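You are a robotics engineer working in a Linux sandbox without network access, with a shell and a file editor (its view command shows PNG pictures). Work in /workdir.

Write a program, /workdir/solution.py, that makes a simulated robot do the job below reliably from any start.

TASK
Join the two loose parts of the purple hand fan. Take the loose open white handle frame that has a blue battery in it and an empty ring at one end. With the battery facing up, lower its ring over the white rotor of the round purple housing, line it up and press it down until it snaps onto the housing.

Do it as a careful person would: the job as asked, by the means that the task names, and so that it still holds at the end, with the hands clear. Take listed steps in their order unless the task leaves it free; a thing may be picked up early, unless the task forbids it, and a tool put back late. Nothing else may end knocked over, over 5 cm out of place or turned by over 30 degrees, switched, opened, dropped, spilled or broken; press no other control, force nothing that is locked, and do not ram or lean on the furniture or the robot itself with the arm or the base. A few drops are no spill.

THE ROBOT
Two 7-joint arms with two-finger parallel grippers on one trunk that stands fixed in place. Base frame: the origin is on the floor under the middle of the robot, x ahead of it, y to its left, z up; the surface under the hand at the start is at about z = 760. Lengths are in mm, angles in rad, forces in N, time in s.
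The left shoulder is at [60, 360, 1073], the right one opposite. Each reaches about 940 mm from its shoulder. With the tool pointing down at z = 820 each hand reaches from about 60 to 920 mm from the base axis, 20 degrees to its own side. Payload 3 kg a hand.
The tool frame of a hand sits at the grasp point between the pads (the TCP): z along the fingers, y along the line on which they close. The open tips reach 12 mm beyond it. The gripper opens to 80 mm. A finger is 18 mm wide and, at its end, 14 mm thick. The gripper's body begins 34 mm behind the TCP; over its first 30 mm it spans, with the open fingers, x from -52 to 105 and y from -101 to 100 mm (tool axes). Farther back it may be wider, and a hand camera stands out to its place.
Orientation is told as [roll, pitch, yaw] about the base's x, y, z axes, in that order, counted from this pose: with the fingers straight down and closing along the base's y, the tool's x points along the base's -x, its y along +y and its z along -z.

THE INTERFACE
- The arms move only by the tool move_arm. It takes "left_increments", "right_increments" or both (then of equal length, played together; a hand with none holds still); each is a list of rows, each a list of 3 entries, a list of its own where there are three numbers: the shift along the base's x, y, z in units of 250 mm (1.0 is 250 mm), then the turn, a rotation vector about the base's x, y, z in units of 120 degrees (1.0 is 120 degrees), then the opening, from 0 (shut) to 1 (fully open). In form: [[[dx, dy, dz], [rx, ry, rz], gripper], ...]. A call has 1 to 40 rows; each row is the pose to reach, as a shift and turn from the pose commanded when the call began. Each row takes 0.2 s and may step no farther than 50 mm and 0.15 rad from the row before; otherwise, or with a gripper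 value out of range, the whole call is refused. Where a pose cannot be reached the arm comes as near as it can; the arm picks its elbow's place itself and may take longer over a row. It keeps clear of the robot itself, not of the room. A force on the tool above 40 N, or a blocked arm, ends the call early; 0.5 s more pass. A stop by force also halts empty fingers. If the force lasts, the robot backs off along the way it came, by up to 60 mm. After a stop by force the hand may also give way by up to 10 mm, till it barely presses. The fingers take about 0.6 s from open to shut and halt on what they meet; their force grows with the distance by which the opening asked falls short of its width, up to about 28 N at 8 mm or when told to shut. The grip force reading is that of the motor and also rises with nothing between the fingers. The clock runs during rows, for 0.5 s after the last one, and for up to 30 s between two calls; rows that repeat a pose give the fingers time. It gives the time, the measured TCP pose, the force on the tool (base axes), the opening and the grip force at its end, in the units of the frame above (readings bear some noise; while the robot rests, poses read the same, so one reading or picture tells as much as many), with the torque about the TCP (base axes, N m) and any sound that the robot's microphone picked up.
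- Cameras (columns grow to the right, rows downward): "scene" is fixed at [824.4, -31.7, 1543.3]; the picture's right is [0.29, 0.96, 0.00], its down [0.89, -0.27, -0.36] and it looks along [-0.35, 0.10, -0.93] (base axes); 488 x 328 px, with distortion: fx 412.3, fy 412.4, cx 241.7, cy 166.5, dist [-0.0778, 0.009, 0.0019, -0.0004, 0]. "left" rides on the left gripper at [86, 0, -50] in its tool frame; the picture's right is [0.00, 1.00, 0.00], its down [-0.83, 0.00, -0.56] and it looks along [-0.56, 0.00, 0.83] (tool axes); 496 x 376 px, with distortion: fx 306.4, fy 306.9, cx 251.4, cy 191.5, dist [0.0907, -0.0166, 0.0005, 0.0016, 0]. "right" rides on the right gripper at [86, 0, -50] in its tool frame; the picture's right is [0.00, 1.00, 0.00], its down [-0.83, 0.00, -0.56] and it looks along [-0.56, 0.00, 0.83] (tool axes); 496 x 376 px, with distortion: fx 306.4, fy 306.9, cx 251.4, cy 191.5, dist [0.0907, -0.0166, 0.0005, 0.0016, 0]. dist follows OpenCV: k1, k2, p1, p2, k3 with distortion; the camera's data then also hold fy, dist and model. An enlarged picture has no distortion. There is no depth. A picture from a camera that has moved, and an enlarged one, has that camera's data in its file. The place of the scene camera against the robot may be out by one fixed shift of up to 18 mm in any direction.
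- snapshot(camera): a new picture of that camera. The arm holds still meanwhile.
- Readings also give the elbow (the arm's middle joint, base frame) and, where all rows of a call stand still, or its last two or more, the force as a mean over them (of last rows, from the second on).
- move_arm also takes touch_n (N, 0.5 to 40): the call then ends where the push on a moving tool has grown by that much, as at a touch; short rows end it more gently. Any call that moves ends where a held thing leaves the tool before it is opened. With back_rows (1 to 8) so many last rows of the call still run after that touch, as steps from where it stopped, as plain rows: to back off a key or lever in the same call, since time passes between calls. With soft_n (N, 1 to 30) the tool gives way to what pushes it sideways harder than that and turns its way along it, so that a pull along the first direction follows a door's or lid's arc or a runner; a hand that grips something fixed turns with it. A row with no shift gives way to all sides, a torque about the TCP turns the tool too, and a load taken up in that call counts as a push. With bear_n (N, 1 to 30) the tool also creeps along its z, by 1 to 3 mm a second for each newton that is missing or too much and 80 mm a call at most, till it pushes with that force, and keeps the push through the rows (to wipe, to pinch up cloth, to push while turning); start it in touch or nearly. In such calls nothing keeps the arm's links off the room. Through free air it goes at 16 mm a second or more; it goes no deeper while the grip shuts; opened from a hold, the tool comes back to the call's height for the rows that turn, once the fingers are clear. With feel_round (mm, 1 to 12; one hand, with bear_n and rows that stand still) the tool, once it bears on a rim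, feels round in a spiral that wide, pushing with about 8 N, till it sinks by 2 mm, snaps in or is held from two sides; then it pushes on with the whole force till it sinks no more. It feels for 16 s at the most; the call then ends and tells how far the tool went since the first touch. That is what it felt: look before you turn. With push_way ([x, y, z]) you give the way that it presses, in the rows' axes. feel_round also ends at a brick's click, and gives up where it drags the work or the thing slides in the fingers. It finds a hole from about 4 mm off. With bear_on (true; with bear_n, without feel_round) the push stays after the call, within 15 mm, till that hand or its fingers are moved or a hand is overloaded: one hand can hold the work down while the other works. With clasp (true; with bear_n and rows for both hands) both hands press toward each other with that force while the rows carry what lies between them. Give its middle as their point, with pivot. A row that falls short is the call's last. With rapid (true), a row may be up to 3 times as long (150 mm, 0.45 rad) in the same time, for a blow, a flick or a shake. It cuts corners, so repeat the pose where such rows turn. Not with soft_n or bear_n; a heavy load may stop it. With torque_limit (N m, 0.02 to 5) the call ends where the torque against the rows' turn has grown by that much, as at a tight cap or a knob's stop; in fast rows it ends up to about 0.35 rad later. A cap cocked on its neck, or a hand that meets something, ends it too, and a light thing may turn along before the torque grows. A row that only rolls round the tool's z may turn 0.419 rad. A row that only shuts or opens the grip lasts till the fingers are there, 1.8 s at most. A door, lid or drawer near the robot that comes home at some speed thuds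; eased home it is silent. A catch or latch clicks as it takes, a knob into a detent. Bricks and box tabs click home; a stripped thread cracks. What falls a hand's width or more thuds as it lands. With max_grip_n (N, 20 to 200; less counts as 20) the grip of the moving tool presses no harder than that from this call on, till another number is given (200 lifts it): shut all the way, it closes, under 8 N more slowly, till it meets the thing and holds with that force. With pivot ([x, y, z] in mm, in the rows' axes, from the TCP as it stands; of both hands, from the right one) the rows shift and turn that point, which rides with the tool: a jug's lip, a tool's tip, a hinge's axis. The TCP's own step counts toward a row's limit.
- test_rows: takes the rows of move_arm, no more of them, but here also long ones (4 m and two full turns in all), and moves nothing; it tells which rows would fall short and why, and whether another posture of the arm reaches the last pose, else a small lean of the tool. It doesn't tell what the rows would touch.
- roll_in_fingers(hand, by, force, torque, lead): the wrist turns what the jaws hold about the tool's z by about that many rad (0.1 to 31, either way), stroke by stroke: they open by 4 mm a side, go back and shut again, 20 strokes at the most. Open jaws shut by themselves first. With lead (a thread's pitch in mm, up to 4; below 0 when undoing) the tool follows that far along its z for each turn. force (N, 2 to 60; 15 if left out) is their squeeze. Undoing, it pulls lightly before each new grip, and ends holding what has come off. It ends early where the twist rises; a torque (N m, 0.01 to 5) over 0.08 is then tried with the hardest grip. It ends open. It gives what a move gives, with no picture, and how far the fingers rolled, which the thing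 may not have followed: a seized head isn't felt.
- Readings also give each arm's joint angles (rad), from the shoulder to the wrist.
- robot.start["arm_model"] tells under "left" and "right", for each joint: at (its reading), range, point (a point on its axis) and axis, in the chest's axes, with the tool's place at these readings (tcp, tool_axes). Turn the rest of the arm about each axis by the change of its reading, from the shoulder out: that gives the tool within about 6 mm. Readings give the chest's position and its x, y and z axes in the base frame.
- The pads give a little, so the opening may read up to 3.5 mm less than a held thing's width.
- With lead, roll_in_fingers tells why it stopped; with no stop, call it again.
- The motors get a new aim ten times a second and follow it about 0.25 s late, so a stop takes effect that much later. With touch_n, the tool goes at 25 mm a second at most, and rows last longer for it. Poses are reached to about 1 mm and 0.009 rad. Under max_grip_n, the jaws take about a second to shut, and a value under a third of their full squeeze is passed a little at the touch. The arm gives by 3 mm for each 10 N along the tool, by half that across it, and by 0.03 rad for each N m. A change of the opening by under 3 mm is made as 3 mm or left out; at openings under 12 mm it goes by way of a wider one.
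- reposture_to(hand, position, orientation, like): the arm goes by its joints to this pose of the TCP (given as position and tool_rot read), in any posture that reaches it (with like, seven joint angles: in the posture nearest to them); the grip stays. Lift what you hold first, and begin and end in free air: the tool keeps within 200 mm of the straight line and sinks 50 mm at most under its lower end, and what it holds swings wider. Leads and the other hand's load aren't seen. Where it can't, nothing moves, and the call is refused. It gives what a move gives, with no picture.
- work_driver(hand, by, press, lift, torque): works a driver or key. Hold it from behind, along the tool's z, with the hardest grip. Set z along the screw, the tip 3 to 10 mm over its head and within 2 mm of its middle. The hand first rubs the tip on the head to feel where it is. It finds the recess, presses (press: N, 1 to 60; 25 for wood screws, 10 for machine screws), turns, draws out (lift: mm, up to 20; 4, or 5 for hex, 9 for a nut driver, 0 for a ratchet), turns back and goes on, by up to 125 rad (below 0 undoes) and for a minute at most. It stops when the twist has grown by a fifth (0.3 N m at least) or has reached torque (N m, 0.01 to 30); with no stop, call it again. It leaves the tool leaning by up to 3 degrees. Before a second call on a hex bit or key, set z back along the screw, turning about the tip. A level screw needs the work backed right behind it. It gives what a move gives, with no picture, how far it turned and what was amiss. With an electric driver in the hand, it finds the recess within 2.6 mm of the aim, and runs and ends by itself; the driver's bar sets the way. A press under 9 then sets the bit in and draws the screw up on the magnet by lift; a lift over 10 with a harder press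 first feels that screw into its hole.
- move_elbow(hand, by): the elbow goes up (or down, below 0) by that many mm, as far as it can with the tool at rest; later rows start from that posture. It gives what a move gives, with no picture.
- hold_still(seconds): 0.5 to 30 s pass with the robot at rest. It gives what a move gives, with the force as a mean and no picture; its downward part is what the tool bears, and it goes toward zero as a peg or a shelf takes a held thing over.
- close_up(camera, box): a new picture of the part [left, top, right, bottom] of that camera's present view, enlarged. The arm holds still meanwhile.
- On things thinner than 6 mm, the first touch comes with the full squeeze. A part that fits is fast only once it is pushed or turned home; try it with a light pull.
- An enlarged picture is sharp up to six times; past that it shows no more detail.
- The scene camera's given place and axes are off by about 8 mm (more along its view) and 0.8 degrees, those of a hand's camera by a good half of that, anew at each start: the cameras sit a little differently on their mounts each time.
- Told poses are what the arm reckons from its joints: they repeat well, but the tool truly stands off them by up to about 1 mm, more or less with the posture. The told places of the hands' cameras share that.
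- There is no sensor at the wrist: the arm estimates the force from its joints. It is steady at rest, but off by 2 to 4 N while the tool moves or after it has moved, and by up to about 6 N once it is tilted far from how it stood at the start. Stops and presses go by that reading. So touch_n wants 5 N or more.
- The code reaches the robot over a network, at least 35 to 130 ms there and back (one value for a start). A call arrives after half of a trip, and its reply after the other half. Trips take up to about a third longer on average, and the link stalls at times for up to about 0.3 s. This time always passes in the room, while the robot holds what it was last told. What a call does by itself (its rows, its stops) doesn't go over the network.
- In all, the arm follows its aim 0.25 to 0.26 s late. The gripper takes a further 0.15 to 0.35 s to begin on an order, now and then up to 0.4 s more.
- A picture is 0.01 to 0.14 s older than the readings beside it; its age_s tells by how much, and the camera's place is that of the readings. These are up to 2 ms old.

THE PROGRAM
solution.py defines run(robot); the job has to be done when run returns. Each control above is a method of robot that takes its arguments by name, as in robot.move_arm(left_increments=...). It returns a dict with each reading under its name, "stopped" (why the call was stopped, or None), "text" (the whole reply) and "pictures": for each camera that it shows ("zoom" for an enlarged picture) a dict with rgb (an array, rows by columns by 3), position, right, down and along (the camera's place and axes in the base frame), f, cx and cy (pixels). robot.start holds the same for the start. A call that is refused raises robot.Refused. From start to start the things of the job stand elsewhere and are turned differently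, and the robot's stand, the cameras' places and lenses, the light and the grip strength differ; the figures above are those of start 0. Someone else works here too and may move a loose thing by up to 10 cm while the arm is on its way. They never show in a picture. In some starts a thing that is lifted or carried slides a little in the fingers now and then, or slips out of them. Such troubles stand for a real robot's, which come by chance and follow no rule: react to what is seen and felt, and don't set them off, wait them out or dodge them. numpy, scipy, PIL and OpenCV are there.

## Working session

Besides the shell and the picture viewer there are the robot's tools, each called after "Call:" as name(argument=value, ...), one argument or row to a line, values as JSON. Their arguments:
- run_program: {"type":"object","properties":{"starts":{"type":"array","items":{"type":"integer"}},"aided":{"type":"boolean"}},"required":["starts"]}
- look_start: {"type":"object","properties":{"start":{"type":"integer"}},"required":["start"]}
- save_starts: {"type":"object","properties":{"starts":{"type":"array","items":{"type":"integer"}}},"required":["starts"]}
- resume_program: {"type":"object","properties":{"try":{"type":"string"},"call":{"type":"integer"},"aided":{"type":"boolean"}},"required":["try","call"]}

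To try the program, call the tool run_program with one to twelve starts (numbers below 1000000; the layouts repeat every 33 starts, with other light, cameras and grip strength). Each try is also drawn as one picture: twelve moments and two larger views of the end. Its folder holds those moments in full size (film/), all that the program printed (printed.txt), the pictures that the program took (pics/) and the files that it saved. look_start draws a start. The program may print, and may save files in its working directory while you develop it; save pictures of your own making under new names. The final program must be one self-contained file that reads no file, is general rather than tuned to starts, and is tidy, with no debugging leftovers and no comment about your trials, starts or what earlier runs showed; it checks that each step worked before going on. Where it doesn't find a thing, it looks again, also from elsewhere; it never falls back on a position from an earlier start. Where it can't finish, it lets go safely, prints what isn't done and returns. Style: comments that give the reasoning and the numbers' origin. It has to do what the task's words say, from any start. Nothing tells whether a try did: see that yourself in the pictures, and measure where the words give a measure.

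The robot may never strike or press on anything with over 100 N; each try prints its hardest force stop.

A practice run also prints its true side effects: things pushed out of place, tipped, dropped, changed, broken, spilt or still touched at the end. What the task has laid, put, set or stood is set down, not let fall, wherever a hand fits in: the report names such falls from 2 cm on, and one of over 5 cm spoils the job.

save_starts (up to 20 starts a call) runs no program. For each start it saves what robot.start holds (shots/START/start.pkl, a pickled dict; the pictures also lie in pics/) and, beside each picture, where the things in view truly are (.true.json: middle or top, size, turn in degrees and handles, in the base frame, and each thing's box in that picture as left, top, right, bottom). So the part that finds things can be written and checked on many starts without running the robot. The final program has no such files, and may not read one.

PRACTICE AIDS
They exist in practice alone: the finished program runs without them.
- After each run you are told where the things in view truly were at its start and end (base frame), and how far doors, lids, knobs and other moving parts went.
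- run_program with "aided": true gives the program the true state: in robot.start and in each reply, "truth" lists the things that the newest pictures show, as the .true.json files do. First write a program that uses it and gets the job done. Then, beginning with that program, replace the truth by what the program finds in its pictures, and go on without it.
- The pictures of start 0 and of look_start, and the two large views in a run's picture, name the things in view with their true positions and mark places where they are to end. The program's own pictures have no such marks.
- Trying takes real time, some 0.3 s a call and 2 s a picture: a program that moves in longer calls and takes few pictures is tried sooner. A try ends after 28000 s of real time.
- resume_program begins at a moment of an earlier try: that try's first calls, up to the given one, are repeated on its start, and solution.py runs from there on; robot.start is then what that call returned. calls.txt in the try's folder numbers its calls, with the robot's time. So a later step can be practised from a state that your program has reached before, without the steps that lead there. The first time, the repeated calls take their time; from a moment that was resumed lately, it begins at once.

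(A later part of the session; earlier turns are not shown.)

```bash
cd /workdir && wc -l dev/src/*.py && cat dev/src/p7_job.py
```

```text
  159 dev/src/p1_view.py
  111 dev/src/p2_coarse.py
  245 dev/src/p3_fit.py
  193 dev/src/p4_arm.py
  126 dev/src/p5_map.py
  212 dev/src/p6_plan.py
  591 dev/src/p7_job.py
 1637 total
# ----------------------------------------------------------------------------------- the job

Survey = namedtuple("Survey", "middle views")
RING_MIDDLE = np.array([0, 0, RING_FOOT])
ATTEMPTS = 10


def rubbing(stance, width):
    """A level spiral out from the stance, and back."""
    return [stance._replace(p=stance.p + width * k * way(13 * k)) for k in np.linspace(0.35, 1, 14)] + [stance]


class Job:
    def __init__(self, robot):
        self.robot = robot
        self.arms = [Arm(robot, "left"), Arm(robot, "right")]
        self.mounts = Mounts()
        self.surveys, self.map = [], None
        self.housing = self.frame = None      # where they were last seen
        self.taken_from = None                # where the frame last lay well
        self.home = None                      # the housing before this program moved it
        self.doubt = 0                        # how far the housing may be from there
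        self.hold = None                      # how the frame is or was last held
        self.in_hand = None                   # while it is held: its pose in that tool's axes
        self.tips = [0.]                      # and by how much it may have tipped from that pose
        self.ring_is_on = False               # whether the ring has come down onto the housing
        self.astray = False                   # whether the frame may have fallen and lie anyhow
        self.parked = set()

    @property
    def table(self):
        return self.mounts.table

    @property
    def snapped(self):
        return any(arm.heard_snap for arm in self.arms)

    def carried(self):
        return chain(self.hold.arm.tool, self.in_hand)

    def load(self):
        """The undersides of the hand and the held frame, in the tool's axes."""
        frame = place(self.in_hand, FOOTPRINT)
        return np.concatenate([hand_points(2 * WALL_OUT)] + [frame @ turn("y", tip) for tip in self.tips])

    def planner(self):
        return Planner(self.arms, self.map, self.housing, self.frame)

    # ---- moving

    def park(self, arm):
        if arm not in self.parked:
            angle = RAD(20) * np.sign(arm.shoulder[1])
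            rest = Stance(arm.shoulder * [1, 1, 0] + 550 * way(angle) + (self.table + 270) * UP, angle, 0.)
            if arm.move(*arm.route(arm.unwound(rest), self.table + 200), opening=80.) or arm.is_twisted():
                arm.reposture(rest)
            self.parked.add(arm)

    def go(self, arm, stance, opening=80., sequel=None):
        """Take an empty hand to the stance, over everything on the table."""
        self.park(self.arms[arm is self.arms[0]])
        self.parked.discard(arm)
        arm.travel(arm.unwound(stance, sequel), self.table + TALLEST + 40, opening=opening)

    def step(self, arm, *stances, **options):
        stop = arm.move(*stances, **options)
        if stop:
            raise Trouble(f"the {arm.side} arm was stopped: {stop}")

    def set_fingers(self, arm, opening):
        arm.play([arm.aim] * 5, opening)

    # ---- looking

    def picture(self, arm):
        view = View(self.robot.snapshot(camera=arm.side)["pictures"][arm.side], arm.side)
        self.mounts.correct(view).hide_fingers(arm.tool, arm.read("finger_gap"))
        return view

    def close_up(self, arm, point, size):
        """An enlarged picture that reaches about size mm to each side of the point."""
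        whole = View(self.robot.start["pictures"][arm.side], arm.side)
        whole.told = chain(arm.tool, Pose(CAMERA_AT, CAMERA_AXES))
        limits = np.array(whole.clear.shape[::-1])
        half = np.minimum(size * pixels_per_mm(self.mounts.correct(whole), point) / limits[1], 0.5) * limits
        middle = np.clip(whole.project(point), half, limits - half)
        box = [int(v) for v in np.r_[middle - half, middle + half]]
        view = View(self.robot.close_up(camera=arm.side, box=box)["pictures"]["zoom"], arm.side)
        self.mounts.correct(view).hide_fingers(arm.tool, arm.read("finger_gap"))
        return view

    def look_through_ring(self):
        """Measure how the frame sits in the fingers; returns the view with the frame masked."""
        arm = self.hold.arm
        view = self.picture(arm)
        fit = fit_held_frame(view, self.carried())
        if fit is None:
            self.tips = RAD([-45, -20, 0, 20, 45])      # tipped any farther, it meets the gripper
            raise Trouble("the ring is not where the hand should hold it")
        self.in_hand = chain(inverse(arm.tool), fit.pose)
        view.hide_frame(fit.pose)
        return view

    def viewpoint(self, arms, point, distance, pitches, other_yaw=None):
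        """The easiest (arm, stance) that looks at the point; if it can, well apart from other_yaw."""
        options = []
        for arm in arms:
            for angle in RAD(np.arange(0, 360, 15)):
                for k, pitch in enumerate(pitches):
                    stance = arm.unwound(looking_at(point, distance, angle, pitch))
                    cost = 3 * k + 0.3 * abs(stance.yaw - arm.aim.yaw) + np.linalg.norm(point - arm.shoulder) / 100
                    if other_yaw is not None:
                        cost += 15 * max(RAD(75) - abs(wrap(angle - other_yaw)), 0)
                    options.append((cost + 2 * arm.strain(stance), arm, stance))
        cost, arm, stance = min(options, key=lambda option: option[0])
        if not np.isfinite(cost):
            raise OutOfSight("no hand can look there")
        return arm, stance

    def survey(self, spot, reuse=90):
        """Three pictures from 400 mm above the spot, 60 mm apart, unless some near it are at hand."""
        spot = np.r_[spot[:2], self.table]
        for survey in self.surveys:
            if np.linalg.norm(survey.middle - spot) < reuse:
                return survey
        arm, stance = self.viewpoint(self.arms, spot, 400, [CAMERA_SLANT, RAD(20)])
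        self.go(arm, stance)
        views = [self.picture(arm)]
        for side in (1, -1):
            self.step(arm, stance._replace(p=stance.p - 60 * way(arm.azimuth(stance.p) + side * np.pi / 4)))
            views.append(self.picture(arm))
        self.surveys.append(Survey(spot, views))
        return self.surveys[-1]

    def spots(self, last, guesser, offset):
        """Where to look for a part: where it was, where the scene camera has it, then all over."""
        if last is not None:
            yield place(last, offset)
        for fresh in (False, True):
            if fresh:
                for arm in self.arms:
                    self.park(arm)
            scene = (self.robot.snapshot(camera="scene") if fresh else self.robot.start)["pictures"]["scene"]
            for _, guess in guesser(View(scene), (650, 0), (400, 800), self.table)[:2]:
                yield place(guess, offset)
        for y in (-150, 150, -450, 450):
            for x in (780, 550):
                yield np.array([x, y, self.table])

    def guesses(self, last, guesser, offset):
        """Likely poses of a part, from the hand cameras' surveys of one spot after another."""
        tried = []
        for spot in self.spots(last, guesser, offset):
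            try:
                survey = self.survey(spot)
            except OutOfSight:
                continue
            if not any(survey is other for other in tried):
                tried.append(survey)
                view = self.mounts.correct(survey.views[0])
                yield from (guess for score, guess in guesser(view, survey.middle, 240, self.table)[:2] if score > 0.1)

    def inspect_housing(self, guess, arms):
        """From straight above, where the notch shows, and then from another side."""
        point = guess.p + RIM_Z * UP
        arm, stance = self.viewpoint(arms, point, 165, [CAMERA_SLANT, RAD(24)])
        self.go(arm, stance)
        first = self.close_up(arm, point, 55)
        fit = fit_housing(first, guess, self.mounts.margin(arm.side) + 2, False)
        if fit is None:
            return None
        self.go(*self.viewpoint([arm], point, 165, [RAD(10), RAD(22), CAMERA_SLANT], stance.yaw))
        second = self.close_up(arm, point, 55)
        again = fit_housing(second, fit.pose, self.mounts.margin(arm.side), True)
        return again and self.mounts.learn([first, second], [fit.pose, again.pose], RIM_Z)

    def find_housing(self):
        last = self.housing
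        for guess in self.guesses(last, housing_guesses, [0, 0, 0]):
            found = self.inspect_housing(guess, self.arms)
            if found:
                off = last and chain(inverse(last), found)
                if last is None or np.linalg.norm(off.p) > 12 or abs(heading(off)) > RAD(12):
                    self.home = found
                self.doubt = 0
                return found
        raise GiveUp("the purple housing was not found")

    def find_frame(self):
        for guess in self.guesses(self.frame, frame_guesses, [50, 0, 0]):
            return guess
        raise GiveUp("the frame was not found lying with its battery up")

    def draw_map(self):
        surveys = [[self.mounts.correct(view) for view in survey.views] for survey in self.surveys]
        self.map = TableMap(surveys, self.table, self.housing, self.frame)

    def look_round(self):
        self.surveys = []
        self.housing = self.find_housing()
        self.frame = self.taken_from = self.find_frame()
        # Each part needs the map all round it.
        for point in (self.housing.p, place(self.frame, [50, 0, 0])):
            self.survey(point)
        self.draw_map()
        # Whatever the map does not show counts as tall, and the hand needs 150 mm round the housing.
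        distances = np.linalg.norm(self.map.unknown - self.housing.p, axis=1)
        if (distances < 150).any():
            self.survey(self.map.unknown[distances.argmin()], reuse=0)
            self.draw_map()

    # ---- acting

    def shift_housing(self, shift):
        """Make room for the handle, hardly lifting, so that the cooling plate stays flat."""
        arm = shift.arm
        if not self.mounts.knows(arm.side) and not self.inspect_housing(self.housing, [arm]):
            raise Trouble("the housing has been moved")
        self.go(arm, shift.grip._replace(p=shift.grip.p + 75 * UP + 20 * way(shift.grip.yaw)), WIDE, shift.grip)
        fit = fit_housing(self.picture(arm), self.housing, 4, True)
        if fit is None:
            raise Trouble("the housing has been moved")
        slip = (fit.pose.p - self.housing.p) * [1, 1, 0]
        turns = arm.aim.yaw - shift.grip.yaw
        path = [Stance(s.p + slip, s.yaw + turns, s.pitch) for s in shift.path]
        self.step(arm, path[0].raised(36))
        self.step(arm, path[0], stride=6, touch_n=10)
        self.set_fingers(arm, 0.)
        try:
            if abs(arm.read("finger_gap") - 2 * RIM_OUT) > 4:
                raise Trouble("the fingers did not close on the housing")
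            self.step(arm, *[s.raised(3) for s in path], path[-1], stride=4, touch_n=15)
        finally:
            self.set_fingers(arm, WIDE)
            self.housing = Pose(np.r_[arm.tool.p[:2], self.table], turn("z", arm.aim.yaw - path[0].yaw) @ self.housing.R)
        self.step(arm, arm.aim.raised(40), stride=10)
        found = self.inspect_housing(self.housing, [arm])
        if found is None:
            raise Trouble("the housing is not where it was put")
        self.housing = found

    def pick_frame(self, hold):
        arm = hold.arm
        views, poses = [], []
        grip = holding(self.frame, hold)
        if not self.mounts.knows(arm.side):
            self.go(*self.viewpoint([arm], place(self.frame, [40, 0, RING_Z]), 200,
                                    [CAMERA_SLANT, RAD(20), RAD(5)], grip.yaw))
            views.append(self.picture(arm))
        # Leaning a little more brings the whole ring into view.
        above = grip.raised(75)._replace(pitch=min(grip.pitch + RAD(12), LEANS.max()))
        self.go(arm, arm.within_reach(above), sequel=grip)
        views.append(self.picture(arm))
        for view in views:
            fit = fit_frame(view, self.frame, self.mounts.margin(arm.side), 0)
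            if fit is None:
                self.astray = True
                raise Trouble("the frame has been moved")
            poses.append(fit.pose)
        self.frame = self.taken_from = self.mounts.learn(views, poses, RING_Z)
        self.take_frame(hold)

    def take_frame(self, hold):
        arm = hold.arm
        grip = arm.facing(holding(self.frame, hold))
        self.step(arm, grip.raised(30), opening=NARROW)
        if arm.move(grip, stride=6, touch_n=8) or arm.read("ft_force")[2] > 4:
            if arm.tool.p[2] > grip.p[2] + 3:
                raise Trouble("a finger came down on something")
            self.step(arm, arm.aim.raised(2.5))       # the jaws must not scrape over the table
        self.set_fingers(arm, 0.)
        if abs(arm.read("finger_gap") - 2 * WALL_OUT) > 2.5:
            self.set_fingers(arm, NARROW)
            self.astray = True
            raise Trouble("the fingers did not close on the frame")
        self.hold, self.in_hand, self.tips = hold, chain(inverse(arm.tool), self.frame), [0.]

    def aim_for(self, goal):
        """The stance that brings the held frame to the goal, making up for the arm's present lag."""
        arm, now = self.hold.arm, self.carried()
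        aim = Stance(arm.aim.p, arm.aim.yaw + wrap(heading(goal) - heading(now)),
                     arm.aim.pitch + pitch_of(goal) - pitch_of(now))
        ring = place(self.in_hand, RING_MIDDLE)
        wanted = place(arm.aim.pose, ring) + place(goal, RING_MIDDLE) - place(now, RING_MIDDLE)
        return aim._replace(p=wanted - aim.pose.R @ ring)

    def carry(self, goal):
        """Take the frame to a stance, as low as its way allows, so that a slip does no harm."""
        arm = self.hold.arm
        depth_in = self.map.obstacles(8, housing=self.housing)
        goal = arm.unwound(goal)
        ends = [s._replace(p=np.r_[s.p[:2], self.table]) for s in (arm.aim, goal)]
        route = [ends[0]] + [arm.within_reach(s) for s in path_through(ends, 16)]
        points = np.array([place(s.pose, self.load()) for s in route])
        # 7 mm over what the map shows, over things too flat for it to show, and over a lost housing.
        unseen = self.table + (ROTOR_Z if self.doubt else 7)
        lifts = 7 + np.maximum(depth_in(points), unseen - points[..., 2].min(1))
        route = [s.raised(mm) for s, mm in zip(route, ndimage.maximum_filter1d(lifts, 3))]
        self.step(arm, *route, goal, stride=18)

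    def let_go(self):
        arm = self.hold.arm
        self.frame, self.in_hand = self.carried(), None
        self.set_fingers(arm, NARROW)
        self.step(arm, arm.aim.raised(35), stride=8)

    def put_frame_down(self, spot):
        """A frame that has tipped in the fingers is levelled again by the table."""
        arm = self.hold.arm
        down = holding(spot, self.hold)
        self.carry(down.raised(self.table + 14 - place(down.pose, self.load())[:, 2].min()))
        arm.move(arm.facing(down).raised(-1), stride=3, touch_n=12)
        self.let_go()
        self.frame = spot

    def ring_to(self, height):
        """The stance that has the ring level at this height over the housing."""
        arm = self.hold.arm
        stance = self.aim_for(lifted(self.housing, height))
        if not LEANS.min() - RAD(4) < stance.pitch < LEANS.max() + RAD(4) or not np.isfinite(arm.strain(stance)):
            raise Trouble("the frame has tipped too far in the fingers")
        return stance

    def see_housing(self, view):
        fit = fit_housing(view, self.housing, 2, True) or fit_housing(view, self.housing, 7, True)
        if fit:
            self.housing = standing(fit.pose, self.table)
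        return bool(fit)

    def line_up(self):
        """Ring and housing are measured in one picture, so the camera's own errors cancel."""
        arm = self.hold.arm
        if not self.see_housing(self.look_through_ring()):
            # The ring may hide the rim: go to where the rim shows through it.
            ring = place(self.carried(), RING_MIDDLE)
            sight = ring - place(arm.tool, CAMERA_AT)
            wanted = self.housing.p + RIM_Z * UP + sight * (HOVER_Z + RING_Z - RIM_Z) / sight[2]
            self.step(arm, arm.aim._replace(p=arm.aim.p + wanted - ring), stride=15)
            if not self.see_housing(self.look_through_ring()):
                self.doubt = 100
                raise Trouble("the housing has been moved")
        for _ in range(4):
            off = chain(inverse(self.housing), self.carried())
            if np.hypot(*off.p[:2]) < 1.5 and abs(heading(off)) < RAD(1.5) and abs(pitch_of(off)) < RAD(2):
                return
            self.step(arm, self.ring_to(HOVER_Z), stride=15)
            self.see_housing(self.look_through_ring())
        raise Trouble("the ring does not stay over the housing")

    def lower_ring(self):
        """Down over the rotor, to just above the rim."""
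        arm = self.hold.arm
        self.line_up()
        if self.planner().hand_cost(arm, self.ring_to(SEAT_Z), NARROW, self.map.obstacles(2)) == np.inf:
            raise Trouble("held like this, the frame leaves the hand no room")
        for height in (HOVER_Z - 6, SEAT_Z + 14, SEAT_Z + 9, SEAT_Z + 6):
            self.step(arm, self.ring_to(height), stride=5, touch_n=8)

    def seat_ring(self):
        """The fit is closer than the arm's aim, so the ring is rubbed round till it drops in."""
        arm = self.hold.arm
        self.ring_is_on = True
        for width in (0, 2.2, 3):
            # Aiming 1 mm too low makes the arm push with 5 to 10 N; more would tip the frame.
            if arm.move(self.ring_to(SEAT_Z - 1), stride=1.5, touch_n=18) is None and width:
                self.step(arm, *rubbing(arm.aim, width))
            self.look_through_ring()
            # Lying on the rim, the ring stands 2.5 to 3 mm higher than in its seat.
            if place(self.carried(), [RING_IN, 0, 0])[2] < self.table + SEAT_Z + 1.7:
                break
        self.let_go()

    def see_frame_on_housing(self, arm):
        """Let go, the frame rests on the sill and with its tail on the table, 7 degrees off level."""
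        guess = nudge(lifted(self.housing, SEAT_Z), np.array([0, 0, 0, 0, RAD(7), 0]), np.array([RIM_OUT, 0, 0]))
        point = place(guess, [20, 0, RING_Z])
        stance = looking_at(point, 170, heading(guess), RAD(20))
        if not np.isfinite(arm.strain(stance)):
            _, stance = self.viewpoint([arm], point, 170, [CAMERA_SLANT, RAD(20)])
        up = np.array([SEAT_Z * UP, np.zeros(3)])
        for shift in (3, 7):
            self.go(arm, stance)
            view = self.picture(arm)
            fit = fit_frame(view, guess, shift, RAD(6), past_rotor(view, self.housing, FRAME_EDGES + up) - up)
            if fit:
                self.frame = fit.pose
                self.housing = standing(Pose(place(fit.pose, RING_MIDDLE), fit.pose.R), self.table)
                return True
            _, stance = self.viewpoint([arm], point, 170, [CAMERA_SLANT, RAD(20)], stance.yaw)
        return False

    def press_ring(self):
        """Press on the ring itself with both fingertips; pushed by its handle, it only tips."""
        arm = self.planner().press(self.housing)[1]
        for feel in (0, 3, 4, None):
            if not self.see_frame_on_housing(arm):
                self.ring_is_on, self.astray = False, True
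                raise Trouble("the frame does not lie on the housing")
            if self.snapped or feel is None:
                return
            _, arm, stance = self.planner().press(self.housing)
            self.go(arm, stance.raised(25), NARROW, stance)
            stance = arm.facing(stance)
            self.step(arm, stance.raised(9), stride=8, touch_n=10)
            # The catches take at about 18 N. If they did not, the ring may still lie on the rim.
            arm.move(stance.raised(-25), stride=1.5, touch_n=8 if feel else 24)
            if feel:
                arm.feel_round(feel, 30)
            self.step(arm, stance.raised(30), stride=8)

    def housing_comes_along(self):
        """Lift the frame by 8 mm: the rotor keeps its place in the picture only if it rises too."""
        arm = self.hold.arm
        before = self.picture(arm)
        self.step(arm, arm.aim.raised(8), stride=2)
        after = self.picture(arm)
        rotor = level_grid(self.housing.p, 14, 0.5, self.table + ROTOR_Z - 5)
        stayed, rose = (np.abs(after.lay_flat(rotor + k * (after.camera.p - before.camera.p))[0]
                               - before.lay_flat(rotor)[0]).mean() for k in (0, 1))
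        return rose < stayed

    def seat_again(self):
        """Take the handle again. A ring that sticks in the housing is not lifted any higher."""
        arm = self.hold.arm
        grip = holding(self.frame, self.hold)
        self.go(arm, grip.raised(40), NARROW, grip)
        self.take_frame(self.hold)
        down = arm.aim
        if self.housing_comes_along():
            self.step(arm, down, stride=2)
        else:
            self.ring_is_on = False
            self.step(arm, self.ring_to(HOVER_Z), stride=6)
            self.lower_ring()
        self.seat_ring()

    def lay_frame_flat(self, hold, floor_side):
        """Take a frame that leans on something, or stands on its side, to a bare spot."""
        arm = hold.arm
        grip = holding(self.frame, hold)
        self.go(arm, grip.raised(55), 62., grip)
        arm.move(arm.facing(grip), stride=5, touch_n=8)
        self.set_fingers(arm, 0.)
        self.hold, self.in_hand, self.tips = hold, chain(inverse(arm.tool), self.frame), RAD([-12, 0, 12])
        gap, down = arm.read("finger_gap"), arm.aim
        if not BATTERY_Z - 6 < gap < 2 * WALL_OUT + 8:
            self.let_go()
            raise Trouble("the fingers did not close on the fallen frame")
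        if np.linalg.norm(self.frame.p - self.housing.p) < 10:
            if self.housing_comes_along():
                self.step(arm, down, stride=2)
                self.ring_is_on = True
                return self.let_go()
            self.step(arm, down.raised(ROTOR_Z), stride=4)
        spot, _ = self.planner().resting_place(self.frame, RIM_OUT + 25, [(0, hold)])
        spot = spot or self.taken_from
        if gap > BATTERY_Z + 5:
            return self.put_frame_down(spot)
        # On its side it is pushed over by its upper wall, and falls 22 mm toward its floor.
        across = floor_side * spot.R[:, 1]
        self.put_frame_down(Pose(spot.p - 22 * across, spot.R))
        beside = arm.aim.raised(-11)
        self.step(arm, beside, beside._replace(p=beside.p + 46 * across), stride=4, touch_n=10)
        self.frame = spot

    def lies_flat(self, view):
        """Whether the frame lies flat where its battery was seen, its ring at either end."""
        for pose in (self.frame, nudge(self.frame, np.array([0, 0, 0, 0, 0, np.pi]), BATTERY_MIDDLE * way(0))):
            fit = fit_frame(view, pose, self.mounts.margin(view.side), RAD(9))
            if fit:
                self.frame = standing(fit.pose, self.table)
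                return fit.pose.R[2, 2] > np.cos(RAD(4))
        return False

    def recover_frame(self):
        """See how a fallen frame lies, until it lies flat or with its ring in the housing."""
        for _ in range(4):
            survey = self.survey(place(self.frame, [BATTERY_MIDDLE, 0, 0]), reuse=0)
            sightings = (frame_by_battery(view, self.frame, 200, self.table) for view in survey.views)
            self.frame, _ = next(filter(None, sightings), (self.frame, 0))
            hold = self.planner().rescue_hold()
            if hold is None:
                break
            arm = hold.arm
            self.go(*self.viewpoint([arm], place(self.frame, [BATTERY_MIDDLE, 0, BATTERY_Z]), 230, [CAMERA_SLANT]))
            view = self.picture(arm)
            sighting = frame_by_battery(view, self.frame, 70, self.table)
            if sighting is None:
                break
            self.frame, floor_side = sighting
            if self.lies_flat(view):
                break
            off = chain(inverse(self.housing), self.frame)
            if np.linalg.norm(off.p) < 8 and abs(heading(off)) < RAD(5) and self.see_frame_on_housing(arm):
                self.ring_is_on = True
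            else:
                self.lay_frame_flat(hold, floor_side)
            if self.ring_is_on:
                break
        self.astray = False

    def pass_frame_on(self, planner):
        """Lay the frame where a hand that can set it on the housing can take it."""
        spot, hold = planner.resting_place(self.frame, RIM_OUT + 15, planner.picking_holds()[:6],
                                           planner.seating_holds(self.housing)[:6])
        if spot is None:
            raise GiveUp("the frame cannot be brought into reach of the hand that has to set it")
        self.pick_frame(hold)
        self.put_frame_down(spot)

    def make_ready(self):
        """Bring both parts to where one hand can join them; returns that hand's Hold."""
        for _ in range(5):
            planner = self.planner()
            plan = planner.plan(self.home)
            if plan is None:
                raise GiveUp("there is no room or reach to set the frame on the housing")
            if plan.shift:
                self.shift_housing(plan.shift)
            elif not plan.direct:
                self.pass_frame_on(planner)
            else:
                return plan.hold
        raise Trouble("the parts do not come to lie as planned")

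    def attempt(self):
        if self.astray and not self.ring_is_on:
            self.recover_frame()
        if not self.ring_is_on:
            self.look_round()
            self.pick_frame(self.make_ready())
            self.carry(self.ring_to(HOVER_Z))
            self.lower_ring()
            self.seat_ring()
        self.press_ring()
        if not self.snapped:
            self.seat_again()
            raise Trouble("the ring did not snap in and has been set anew")

    def lay_frame_aside(self):
        arm = self.hold.arm
        if arm.read("finger_gap") < BATTERY_Z - 6:
            self.frame, self.in_hand, self.astray = self.carried(), None, True
        elif self.ring_is_on:
            self.let_go()
        else:
            spot, _ = self.planner().resting_place(self.carried(), RIM_OUT + 15 + self.doubt, [(0, self.hold)])
            self.put_frame_down(spot or self.taken_from)

    def clear_hands(self):
        """Lay down a frame that is still held, and lift both hands off the table's things."""
        for _ in range(3):
            try:
                if self.in_hand:
                    self.lay_frame_aside()
            except Trouble as reason:
                print(f"While laying the frame down: {reason}.")
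        if self.in_hand:
            arm = self.hold.arm
            arm.move(arm.aim.raised(self.table - arm.aim.p[2]), stride=3, touch_n=8)
            self.frame, self.in_hand, self.astray = self.carried(), None, True
            self.set_fingers(arm, NARROW)
        for arm in self.arms:
            if arm.aim.p[2] < self.table + TALLEST + 30:
                arm.move(arm.aim.raised(self.table + TALLEST + 40 - arm.aim.p[2]), stride=15)
            if arm.is_twisted():
                self.park(arm)


def run(robot):
    job = Job(robot)

    def try_to(step, *arguments):
        try:
            step(*arguments)
        except (Trouble, robot.Refused) as reason:
            print(f"Trouble: {reason}.")

    try:
        for _ in range(ATTEMPTS):
            try_to(job.attempt)
            try_to(job.clear_hands)
            if job.snapped:
                break
    except GiveUp as reason:
        print(f"Giving up: {reason}.")
        try_to(job.clear_hands)
    for arm in job.arms:
        try_to(job.park, arm)
    print("The frame is snapped onto the housing." if job.snapped else
          "Not done: the frame is not snapped onto the housing.")
```

```bash
cd /workdir && cat dev/src/p1_view.py dev/src/p4_arm.py
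```

```text
"""Join a hand fan's handle frame to its motor housing.

The program looks, plans and acts in a loop, so that it starts afresh from what it sees
whenever a part has been moved or has slipped. Lengths are mm, angles rad, forces N.
"""
from collections import namedtuple

import cv2
import numpy as np
from scipy import ndimage
from scipy.spatial.transform import Rotation

RAD = np.radians
UP = np.array([0., 0., 1.])
TABLE_Z = 760.0                   # as told; the pictures refine it

# Housing, measured from enlarged pictures. Its x axis points out through the notch in its
# wall, in which the frame's handle comes to lie.
RIM_IN, RIM_OUT, RIM_Z = 27.2, 29.5, 26.0
NOTCH_HALF, SILL_Z = RAD(40), 13.0    # half the notch's width, and the wall's height in it
ROTOR_R, ROTOR_Z = 20.5, 45.0
PLATE_WAY = RAD(-59)              # a cooling plate hangs on short leads on this side

# Frame, measured likewise. Its origin is under the ring's middle, x runs along the handle.
RING_IN, RING_STEP, RING_OUT = 23.2, 26.0, 27.1
RING_FOOT, LEDGE_Z, RING_Z = 8.3, 14.0, 16.6
WALL_IN, WALL_OUT, WALL_Z = 15.2, 16.7, 13.0
TAIL = 130.5
BATTERY_FROM, BATTERY_MIDDLE, BATTERY_TO, BATTERY_Z = 53.5, 86.0, 118.5, 21.0

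Pose = namedtuple("Pose", "p R")  # a place and its axes (the columns of R)


class Trouble(Exception):
    """A step did not go as planned: look again and plan anew."""


class OutOfSight(Trouble):
    """No hand can bring its camera over a place."""


class GiveUp(Exception):
    """The job cannot be finished."""


def turn(axis, angle):
    return Rotation.from_rotvec(np.eye(3)["xyz".index(axis)] * angle).as_matrix()


def way(angle):
    return np.array([np.cos(angle), np.sin(angle), 0.])


def wrap(angle):
    return (angle + np.pi) % (2 * np.pi) - np.pi


def heading(pose):
    return np.arctan2(pose.R[1, 0], pose.R[0, 0])


def pitch_of(pose):
    return np.arcsin(-pose.R[2, 0])


def place(pose, points):
    return pose.p + np.asarray(points, float) @ pose.R.T


def chain(a, b):
    return Pose(place(a, b.p), a.R @ b.R)


def inverse(a):
    return Pose(-a.p @ a.R, a.R.T)


def circle(r, z, angles=np.linspace(0, 2 * np.pi, 48, endpoint=False)):
    return np.stack([r * np.cos(angles), r * np.sin(angles), np.full(len(angles), z)], -1)


def block(xs, ys, zs):
    return np.array([[x, y, z] for x in xs for y in ys for z in zs], float)


def ramp(value, low, high):
    return np.clip((value - low) / (high - low), 0, 1)


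# ------------------------------------------------------------------------------- pictures

class View:
    """A picture and its camera, whose axes are the picture's right, down and along."""

    def __init__(self, picture, side=None):
        self.side = side
        self.rgb = picture["rgb"].astype(np.float32)
        self.focal = np.array([picture["f"], picture.get("fy", picture["f"])])
        self.middle = np.array([picture["cx"], picture["cy"]])
        self.dist = picture.get("dist", np.zeros(5))
        axes = [picture[name] for name in ("right", "down", "along")]
        self.told = self.camera = Pose(np.array(picture["position"], float), np.array(axes, float).T)
        self.clear = np.ones(self.rgb.shape[:2], np.float32)

    def project(self, points):
        q = (np.asarray(points) - self.camera.p) @ self.camera.R
        # Points behind the camera are pushed far off the picture.
        xy = np.clip(q[..., :2] / np.maximum(q[..., 2:], 1e-3), -1.5, 1.5)
        x, y = xy[..., 0], xy[..., 1]
        k1, k2, p1, p2, k3 = self.dist
        r2 = x * x + y * y
        gain = 1 + r2 * (k1 + r2 * (k2 + r2 * k3))
        bent = np.stack([x * gain + 2 * p1 * x * y + p2 * (r2 + 2 * x * x),
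                         y * gain + 2 * p2 * x * y + p1 * (r2 + 2 * y * y)], -1)
        return self.middle + self.focal * bent

    @staticmethod
    def sample(image, pixels):
        return cv2.remap(image, pixels.astype(np.float32), None, cv2.INTER_LINEAR)

    def sees(self, points):
        return self.sample(self.clear, self.project(points)[None])[0] > 0.99

    def lay_flat(self, grid, image=None):
        """The picture's colours at a grid of points, and where they are known."""
        pixels = self.project(grid)
        return (self.sample(self.rgb if image is None else image, pixels),
                self.sample(self.clear, pixels) > 0.99)

    def outline(self, points):
        """Mask of what a convex body with these corners covers."""
        mask = np.zeros(self.clear.shape, np.uint8)
        cv2.fillConvexPoly(mask, cv2.convexHull(np.round(self.project(points)).astype(np.int32)), 1)
        return mask > 0

    def hide_fingers(self, tool, gap):
        for side in (1, -1):
            finger = block([-14, 12], side * (gap / 2 + np.array([-2, 34])), [-34, 15])
            self.clear[self.outline(place(tool, finger))] = 0

    def hide_frame(self, frame):
        def disc(r, heights):
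            return self.outline(place(frame, np.concatenate([circle(r, z) for z in heights])))
        hole = disc(RING_IN - 0.5, [RING_FOOT]) & disc(RING_IN - 0.5, [RING_Z])
        self.clear[disc(RING_OUT + 0.6, [RING_FOOT, RING_Z]) & ~hole] = 0
        self.clear[self.outline(place(frame, block([20, TAIL], [-18, 18], [0, WALL_Z])))] = 0


def level_grid(middle, half, cell, z):
    """Points of a level rectangle; rows go along y, columns along x."""
    half = np.broadcast_to(half, 2)
    x, y = np.meshgrid(*(m + np.arange(-h, h + cell / 2, cell) for m, h in zip(middle, half)))
    return np.stack([x, y, np.full_like(x, z)], -1)


def tints(rgb):
    """Log ratios red/green and blue/green: light and shade leave them alone."""
    logs = np.log(rgb + 8)
    return logs[..., 0] - logs[..., 1], logs[..., 2] - logs[..., 1]
# ---------------------------------------------------------------------------------- the arms

TOOL_DOWN = np.diag([-1., 1., -1.])
CAMERA_AT = np.array([86., 0., -50.])          # in the tool's axes
CAMERA_SLANT = np.arctan2(0.5613, 0.8277)      # a pitch of this much makes it look straight down
CAMERA_AXES = np.array([[0, 1, 0], [-0.8277, 0, -0.5613], [-0.5613, 0, 0.8277]]).T
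FINGER_TIP = 12.0


class Stance(namedtuple("Stance", "p yaw pitch")):
    """A pose of the hand. Its camera looks along yaw; pitch leans the wrist that way."""

    @property
    def pose(self):
        return Pose(self.p, turn("z", self.yaw) @ turn("y", self.pitch) @ TOOL_DOWN)

    def raised(self, mm):
        return self._replace(p=self.p + mm * UP)


def stance_of(pose):
    R = pose.R @ TOOL_DOWN
    return Stance(pose.p, np.arctan2(-R[0, 1], R[1, 1]), np.arctan2(-R[2, 0], R[2, 2]))


def looking_at(point, distance, yaw, pitch):
    """The stance that has the point in the middle of the hand camera's picture."""
    R = Stance(point, yaw, pitch).pose.R
    return Stance(point - R @ (CAMERA_AT + distance * CAMERA_AXES[:, 2]), yaw, pitch)


def unit(vector):
    return vector / (np.linalg.norm(vector) + 1e-9)


def corner(a, b, opposite):
    """The angle between two sides of a triangle."""
    return np.arccos(np.clip((a * a + b * b - opposite * opposite) / (2 * a * b), -1, 1))


def between(a, b, share):
    return Stance(*(x + (y - x) * share for x, y in zip(a, b)))


def path_through(stances, stride):
    """Steps short enough for one row each, without the first stance."""
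    path = []
    for a, b in zip(stances, stances[1:]):
        steps = max(np.linalg.norm(b.p - a.p) / stride, np.hypot(b.yaw - a.yaw, b.pitch - a.pitch) / 0.13)
        n = int(np.ceil(steps - 1e-6))
        path += [between(a, b, k / n) for k in range(1, n + 1)]
    return path or [stances[-1]]


class Arm:
    # From the arm model: shoulder to elbow and elbow to wrist, the angles of the links' axes to
    # these lines, and the wrist's offsets across and along the tool.
    UPPER, FORE, UPPER_ANGLE, FORE_ANGLE = 326.6, 392.8, 0.255, 0.212
    WRIST_ACROSS, WRIST_ALONG = 88.0, 207.0
    LONGEST = 713.0                            # a little short of the straight arm

    def __init__(self, robot, side):
        self.robot, self.side, self.reading = robot, side, robot.start
        model = robot.start["arm_model"][side]
        chest = Pose(np.array(robot.start["chest position"]), np.array(robot.start["chest axes"]).T)
        self.shoulder = place(chest, model["point"][0])
        self.roll_range = model["range"][6]
        # One arm is the other's mirror image: its joints 1, 3, 5 and 7 count the other way round.
        self.sense = np.sign(model["axis"][0][2])
        self.opening = min(self.read("finger_gap"), 80.)
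        self.heard_snap = False
        self.adopt_reading()

    def read(self, name):
        return self.reading[f"{self.side}_{name}"]

    @property
    def tool(self):
        R = Rotation.from_euler("xyz", self.read("tool_rot")).as_matrix() @ TOOL_DOWN
        return Pose(np.array(self.read("position"), float), R)

    def azimuth(self, point):
        return np.arctan2(*(point - self.shoulder)[1::-1])

    def adopt_reading(self):
        """After a stop the pose last commanded is about where the hand stands."""
        self.aim = stance_of(self.tool)
        near = self.azimuth(self.aim.p) - self.sense * self.read("joint angles")[6]
        self.aim = self.aim._replace(yaw=near + wrap(self.aim.yaw - near))
        self.commanded, self.settled = self.tool, False

    def posture(self, stance):
        """With the elbow on top: the distance from shoulder to wrist, and the seven joints."""
        R = stance.pose.R
        flange = stance.p - self.WRIST_ALONG * R[:, 2]
        across = way(self.azimuth(flange))
        for _ in range(5):
            reach = flange - self.WRIST_ACROSS * across - self.shoulder
            stretch = np.linalg.norm(reach)
            rise = np.arcsin(reach[2] / stretch)
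            slope = rise - corner(self.FORE, stretch, self.UPPER) - self.FORE_ANGLE
            forearm = np.cos(slope) * unit(reach * [1, 1, 0]) + np.sin(slope) * UP
            across = unit(forearm - forearm @ R[:, 2] * R[:, 2])
        upper = np.pi / 2 - rise - corner(self.UPPER, stretch, self.FORE) - self.UPPER_ANGLE
        elbow_axis, wrist_axis = np.cross(UP, forearm), np.cross(forearm, R[:, 2])
        twist = np.arctan2(np.cross(elbow_axis, wrist_axis) @ forearm, elbow_axis @ wrist_axis)
        middle = np.mean(self.roll_range)
        roll = middle + wrap(self.sense * np.arctan2(across @ R[:, 1], -across @ R[:, 0]) - middle)
        return stretch, [self.sense * np.arctan2(reach[1], reach[0]), upper, 0., np.pi / 2 - slope - upper,
                         self.sense * twist, np.arccos(forearm @ R[:, 2]), roll]

    def strain(self, stance):
        """0 for an easy pose, more for an awkward one, infinite out of reach."""
        stretch, joints = self.posture(stance)
        # Each hand keeps to its side of the parked other one; a straight wrist turns wildly.
        if (stretch > self.LONGEST or stance.p[1] * np.sign(self.shoulder[1]) < -210
                or joints[5] < 0.3 or abs(joints[4]) > 1.4):
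            return np.inf
        # Near the last joint's stop the elbow has to swing aside.
        at_stop = max(self.roll_range[0] + 0.1 - joints[6], joints[6] - self.roll_range[1] + 0.1, 0)
        return max(stretch - 695, 0) / 6 + 8 * at_stop + 10 * max(0.1 - joints[1], 0)

    def unwound(self, stance, sequel=None):
        """The same stance, its yaw counted so that the wrist's stop is not in the way to it or its sequel."""
        sequel = sequel or stance
        near = self.azimuth(sequel.p) - self.sense * self.posture(sequel)[1][6]
        return stance._replace(yaw=near + wrap(stance.yaw - near))

    def facing(self, stance):
        """The same stance, its yaw counted so that the hand turns to it the short way."""
        return stance._replace(yaw=self.aim.yaw + wrap(stance.yaw - self.aim.yaw))

    def within_reach(self, stance):
        excess = self.posture(stance)[0] - self.LONGEST
        return stance._replace(p=stance.p - max(excess, 0) * way(self.azimuth(stance.p)))

    def route(self, goal, height):
        """Up to the height, across, and down to the goal."""
        start, end = (s.raised(max(height - s.p[2], 0)) for s in (self.aim, goal))
        via = [end]
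        if abs(end.yaw - start.yaw) > 1:
            # A wide turn is made with the hand upright, which keeps the wrist bent.
            via = [between(start, end, k)._replace(pitch=0.) for k in (0.25, 0.75)] + via
        return [start, *[self.within_reach(s) for s in path_through([start] + via, 40)], goal]

    def travel(self, goal, height, **options):
        stop = self.move(*self.route(goal, height), **options)
        if stop:
            raise Trouble(f"the {self.side} arm stopped on its way: {stop}")
        if self.is_twisted() and self.strain(goal) < 0.5:
            self.reading = self.robot.move_elbow(hand=self.side, by=150)

    def is_twisted(self):
        """Whether the elbow has swung aside, where the posture above no longer holds."""
        return abs(self.read("joint angles")[2]) > 0.7

    def reposture(self, stance):
        self.reading = self.robot.reposture_to(
            hand=self.side, position=list(stance.p), orientation=[0., stance.pitch, wrap(stance.yaw)],
            like=[float(angle) for angle in self.posture(stance)[1]])
        self.adopt_reading()

    def play(self, stances, opening, **options):
        rows = [[list((s.p - self.commanded.p) / 250),
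                 list(Rotation.from_matrix(s.pose.R @ self.commanded.R.T).as_rotvec() / RAD(120)),
                 opening / 80] for s in stances]
        self.reading = self.robot.move_arm(**{self.side + "_increments": rows}, **options)
        self.opening, self.aim, self.commanded = opening, stances[-1], stances[-1].pose
        fell_short = "out of reach" in self.reading["text"]
        if self.reading["stopped"] or fell_short:
            self.adopt_reading()
        elif not self.settled and np.linalg.norm(self.read("ft_force")) < 3.5:
            # The reading at a stop is some mm off; the end of the next free move tells it exactly.
            if np.linalg.norm(self.tool.p - self.commanded.p) > 1:
                self.commanded = self.tool
            self.settled = True
        self.heard_snap |= "snap" in str(self.reading.get("heard"))
        return self.reading["stopped"] or ("out of reach" if fell_short else None)

    def feel_round(self, width, force):
        """Feel for the way in under a light push, then push home with the force."""
        self.play([self.aim] * 3, self.opening, feel_round=width, bear_n=force, push_way=[0, 0, -1])
        self.adopt_reading()

    def move(self, *stances, opening=None, stride=45., **options):
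        """Go through the stances; returns why the arm stopped early, or None."""
        path = path_through((self.aim, *stances), stride)
        path.append(path[-1])                     # the arm follows late, so the last row is repeated
        for k in range(0, len(path), 20):         # 20 rows stay within half a turn
            stop = self.play(path[k:k + 20], self.opening if opening is None else opening, **options)
            if stop:
                return stop
        return None
```

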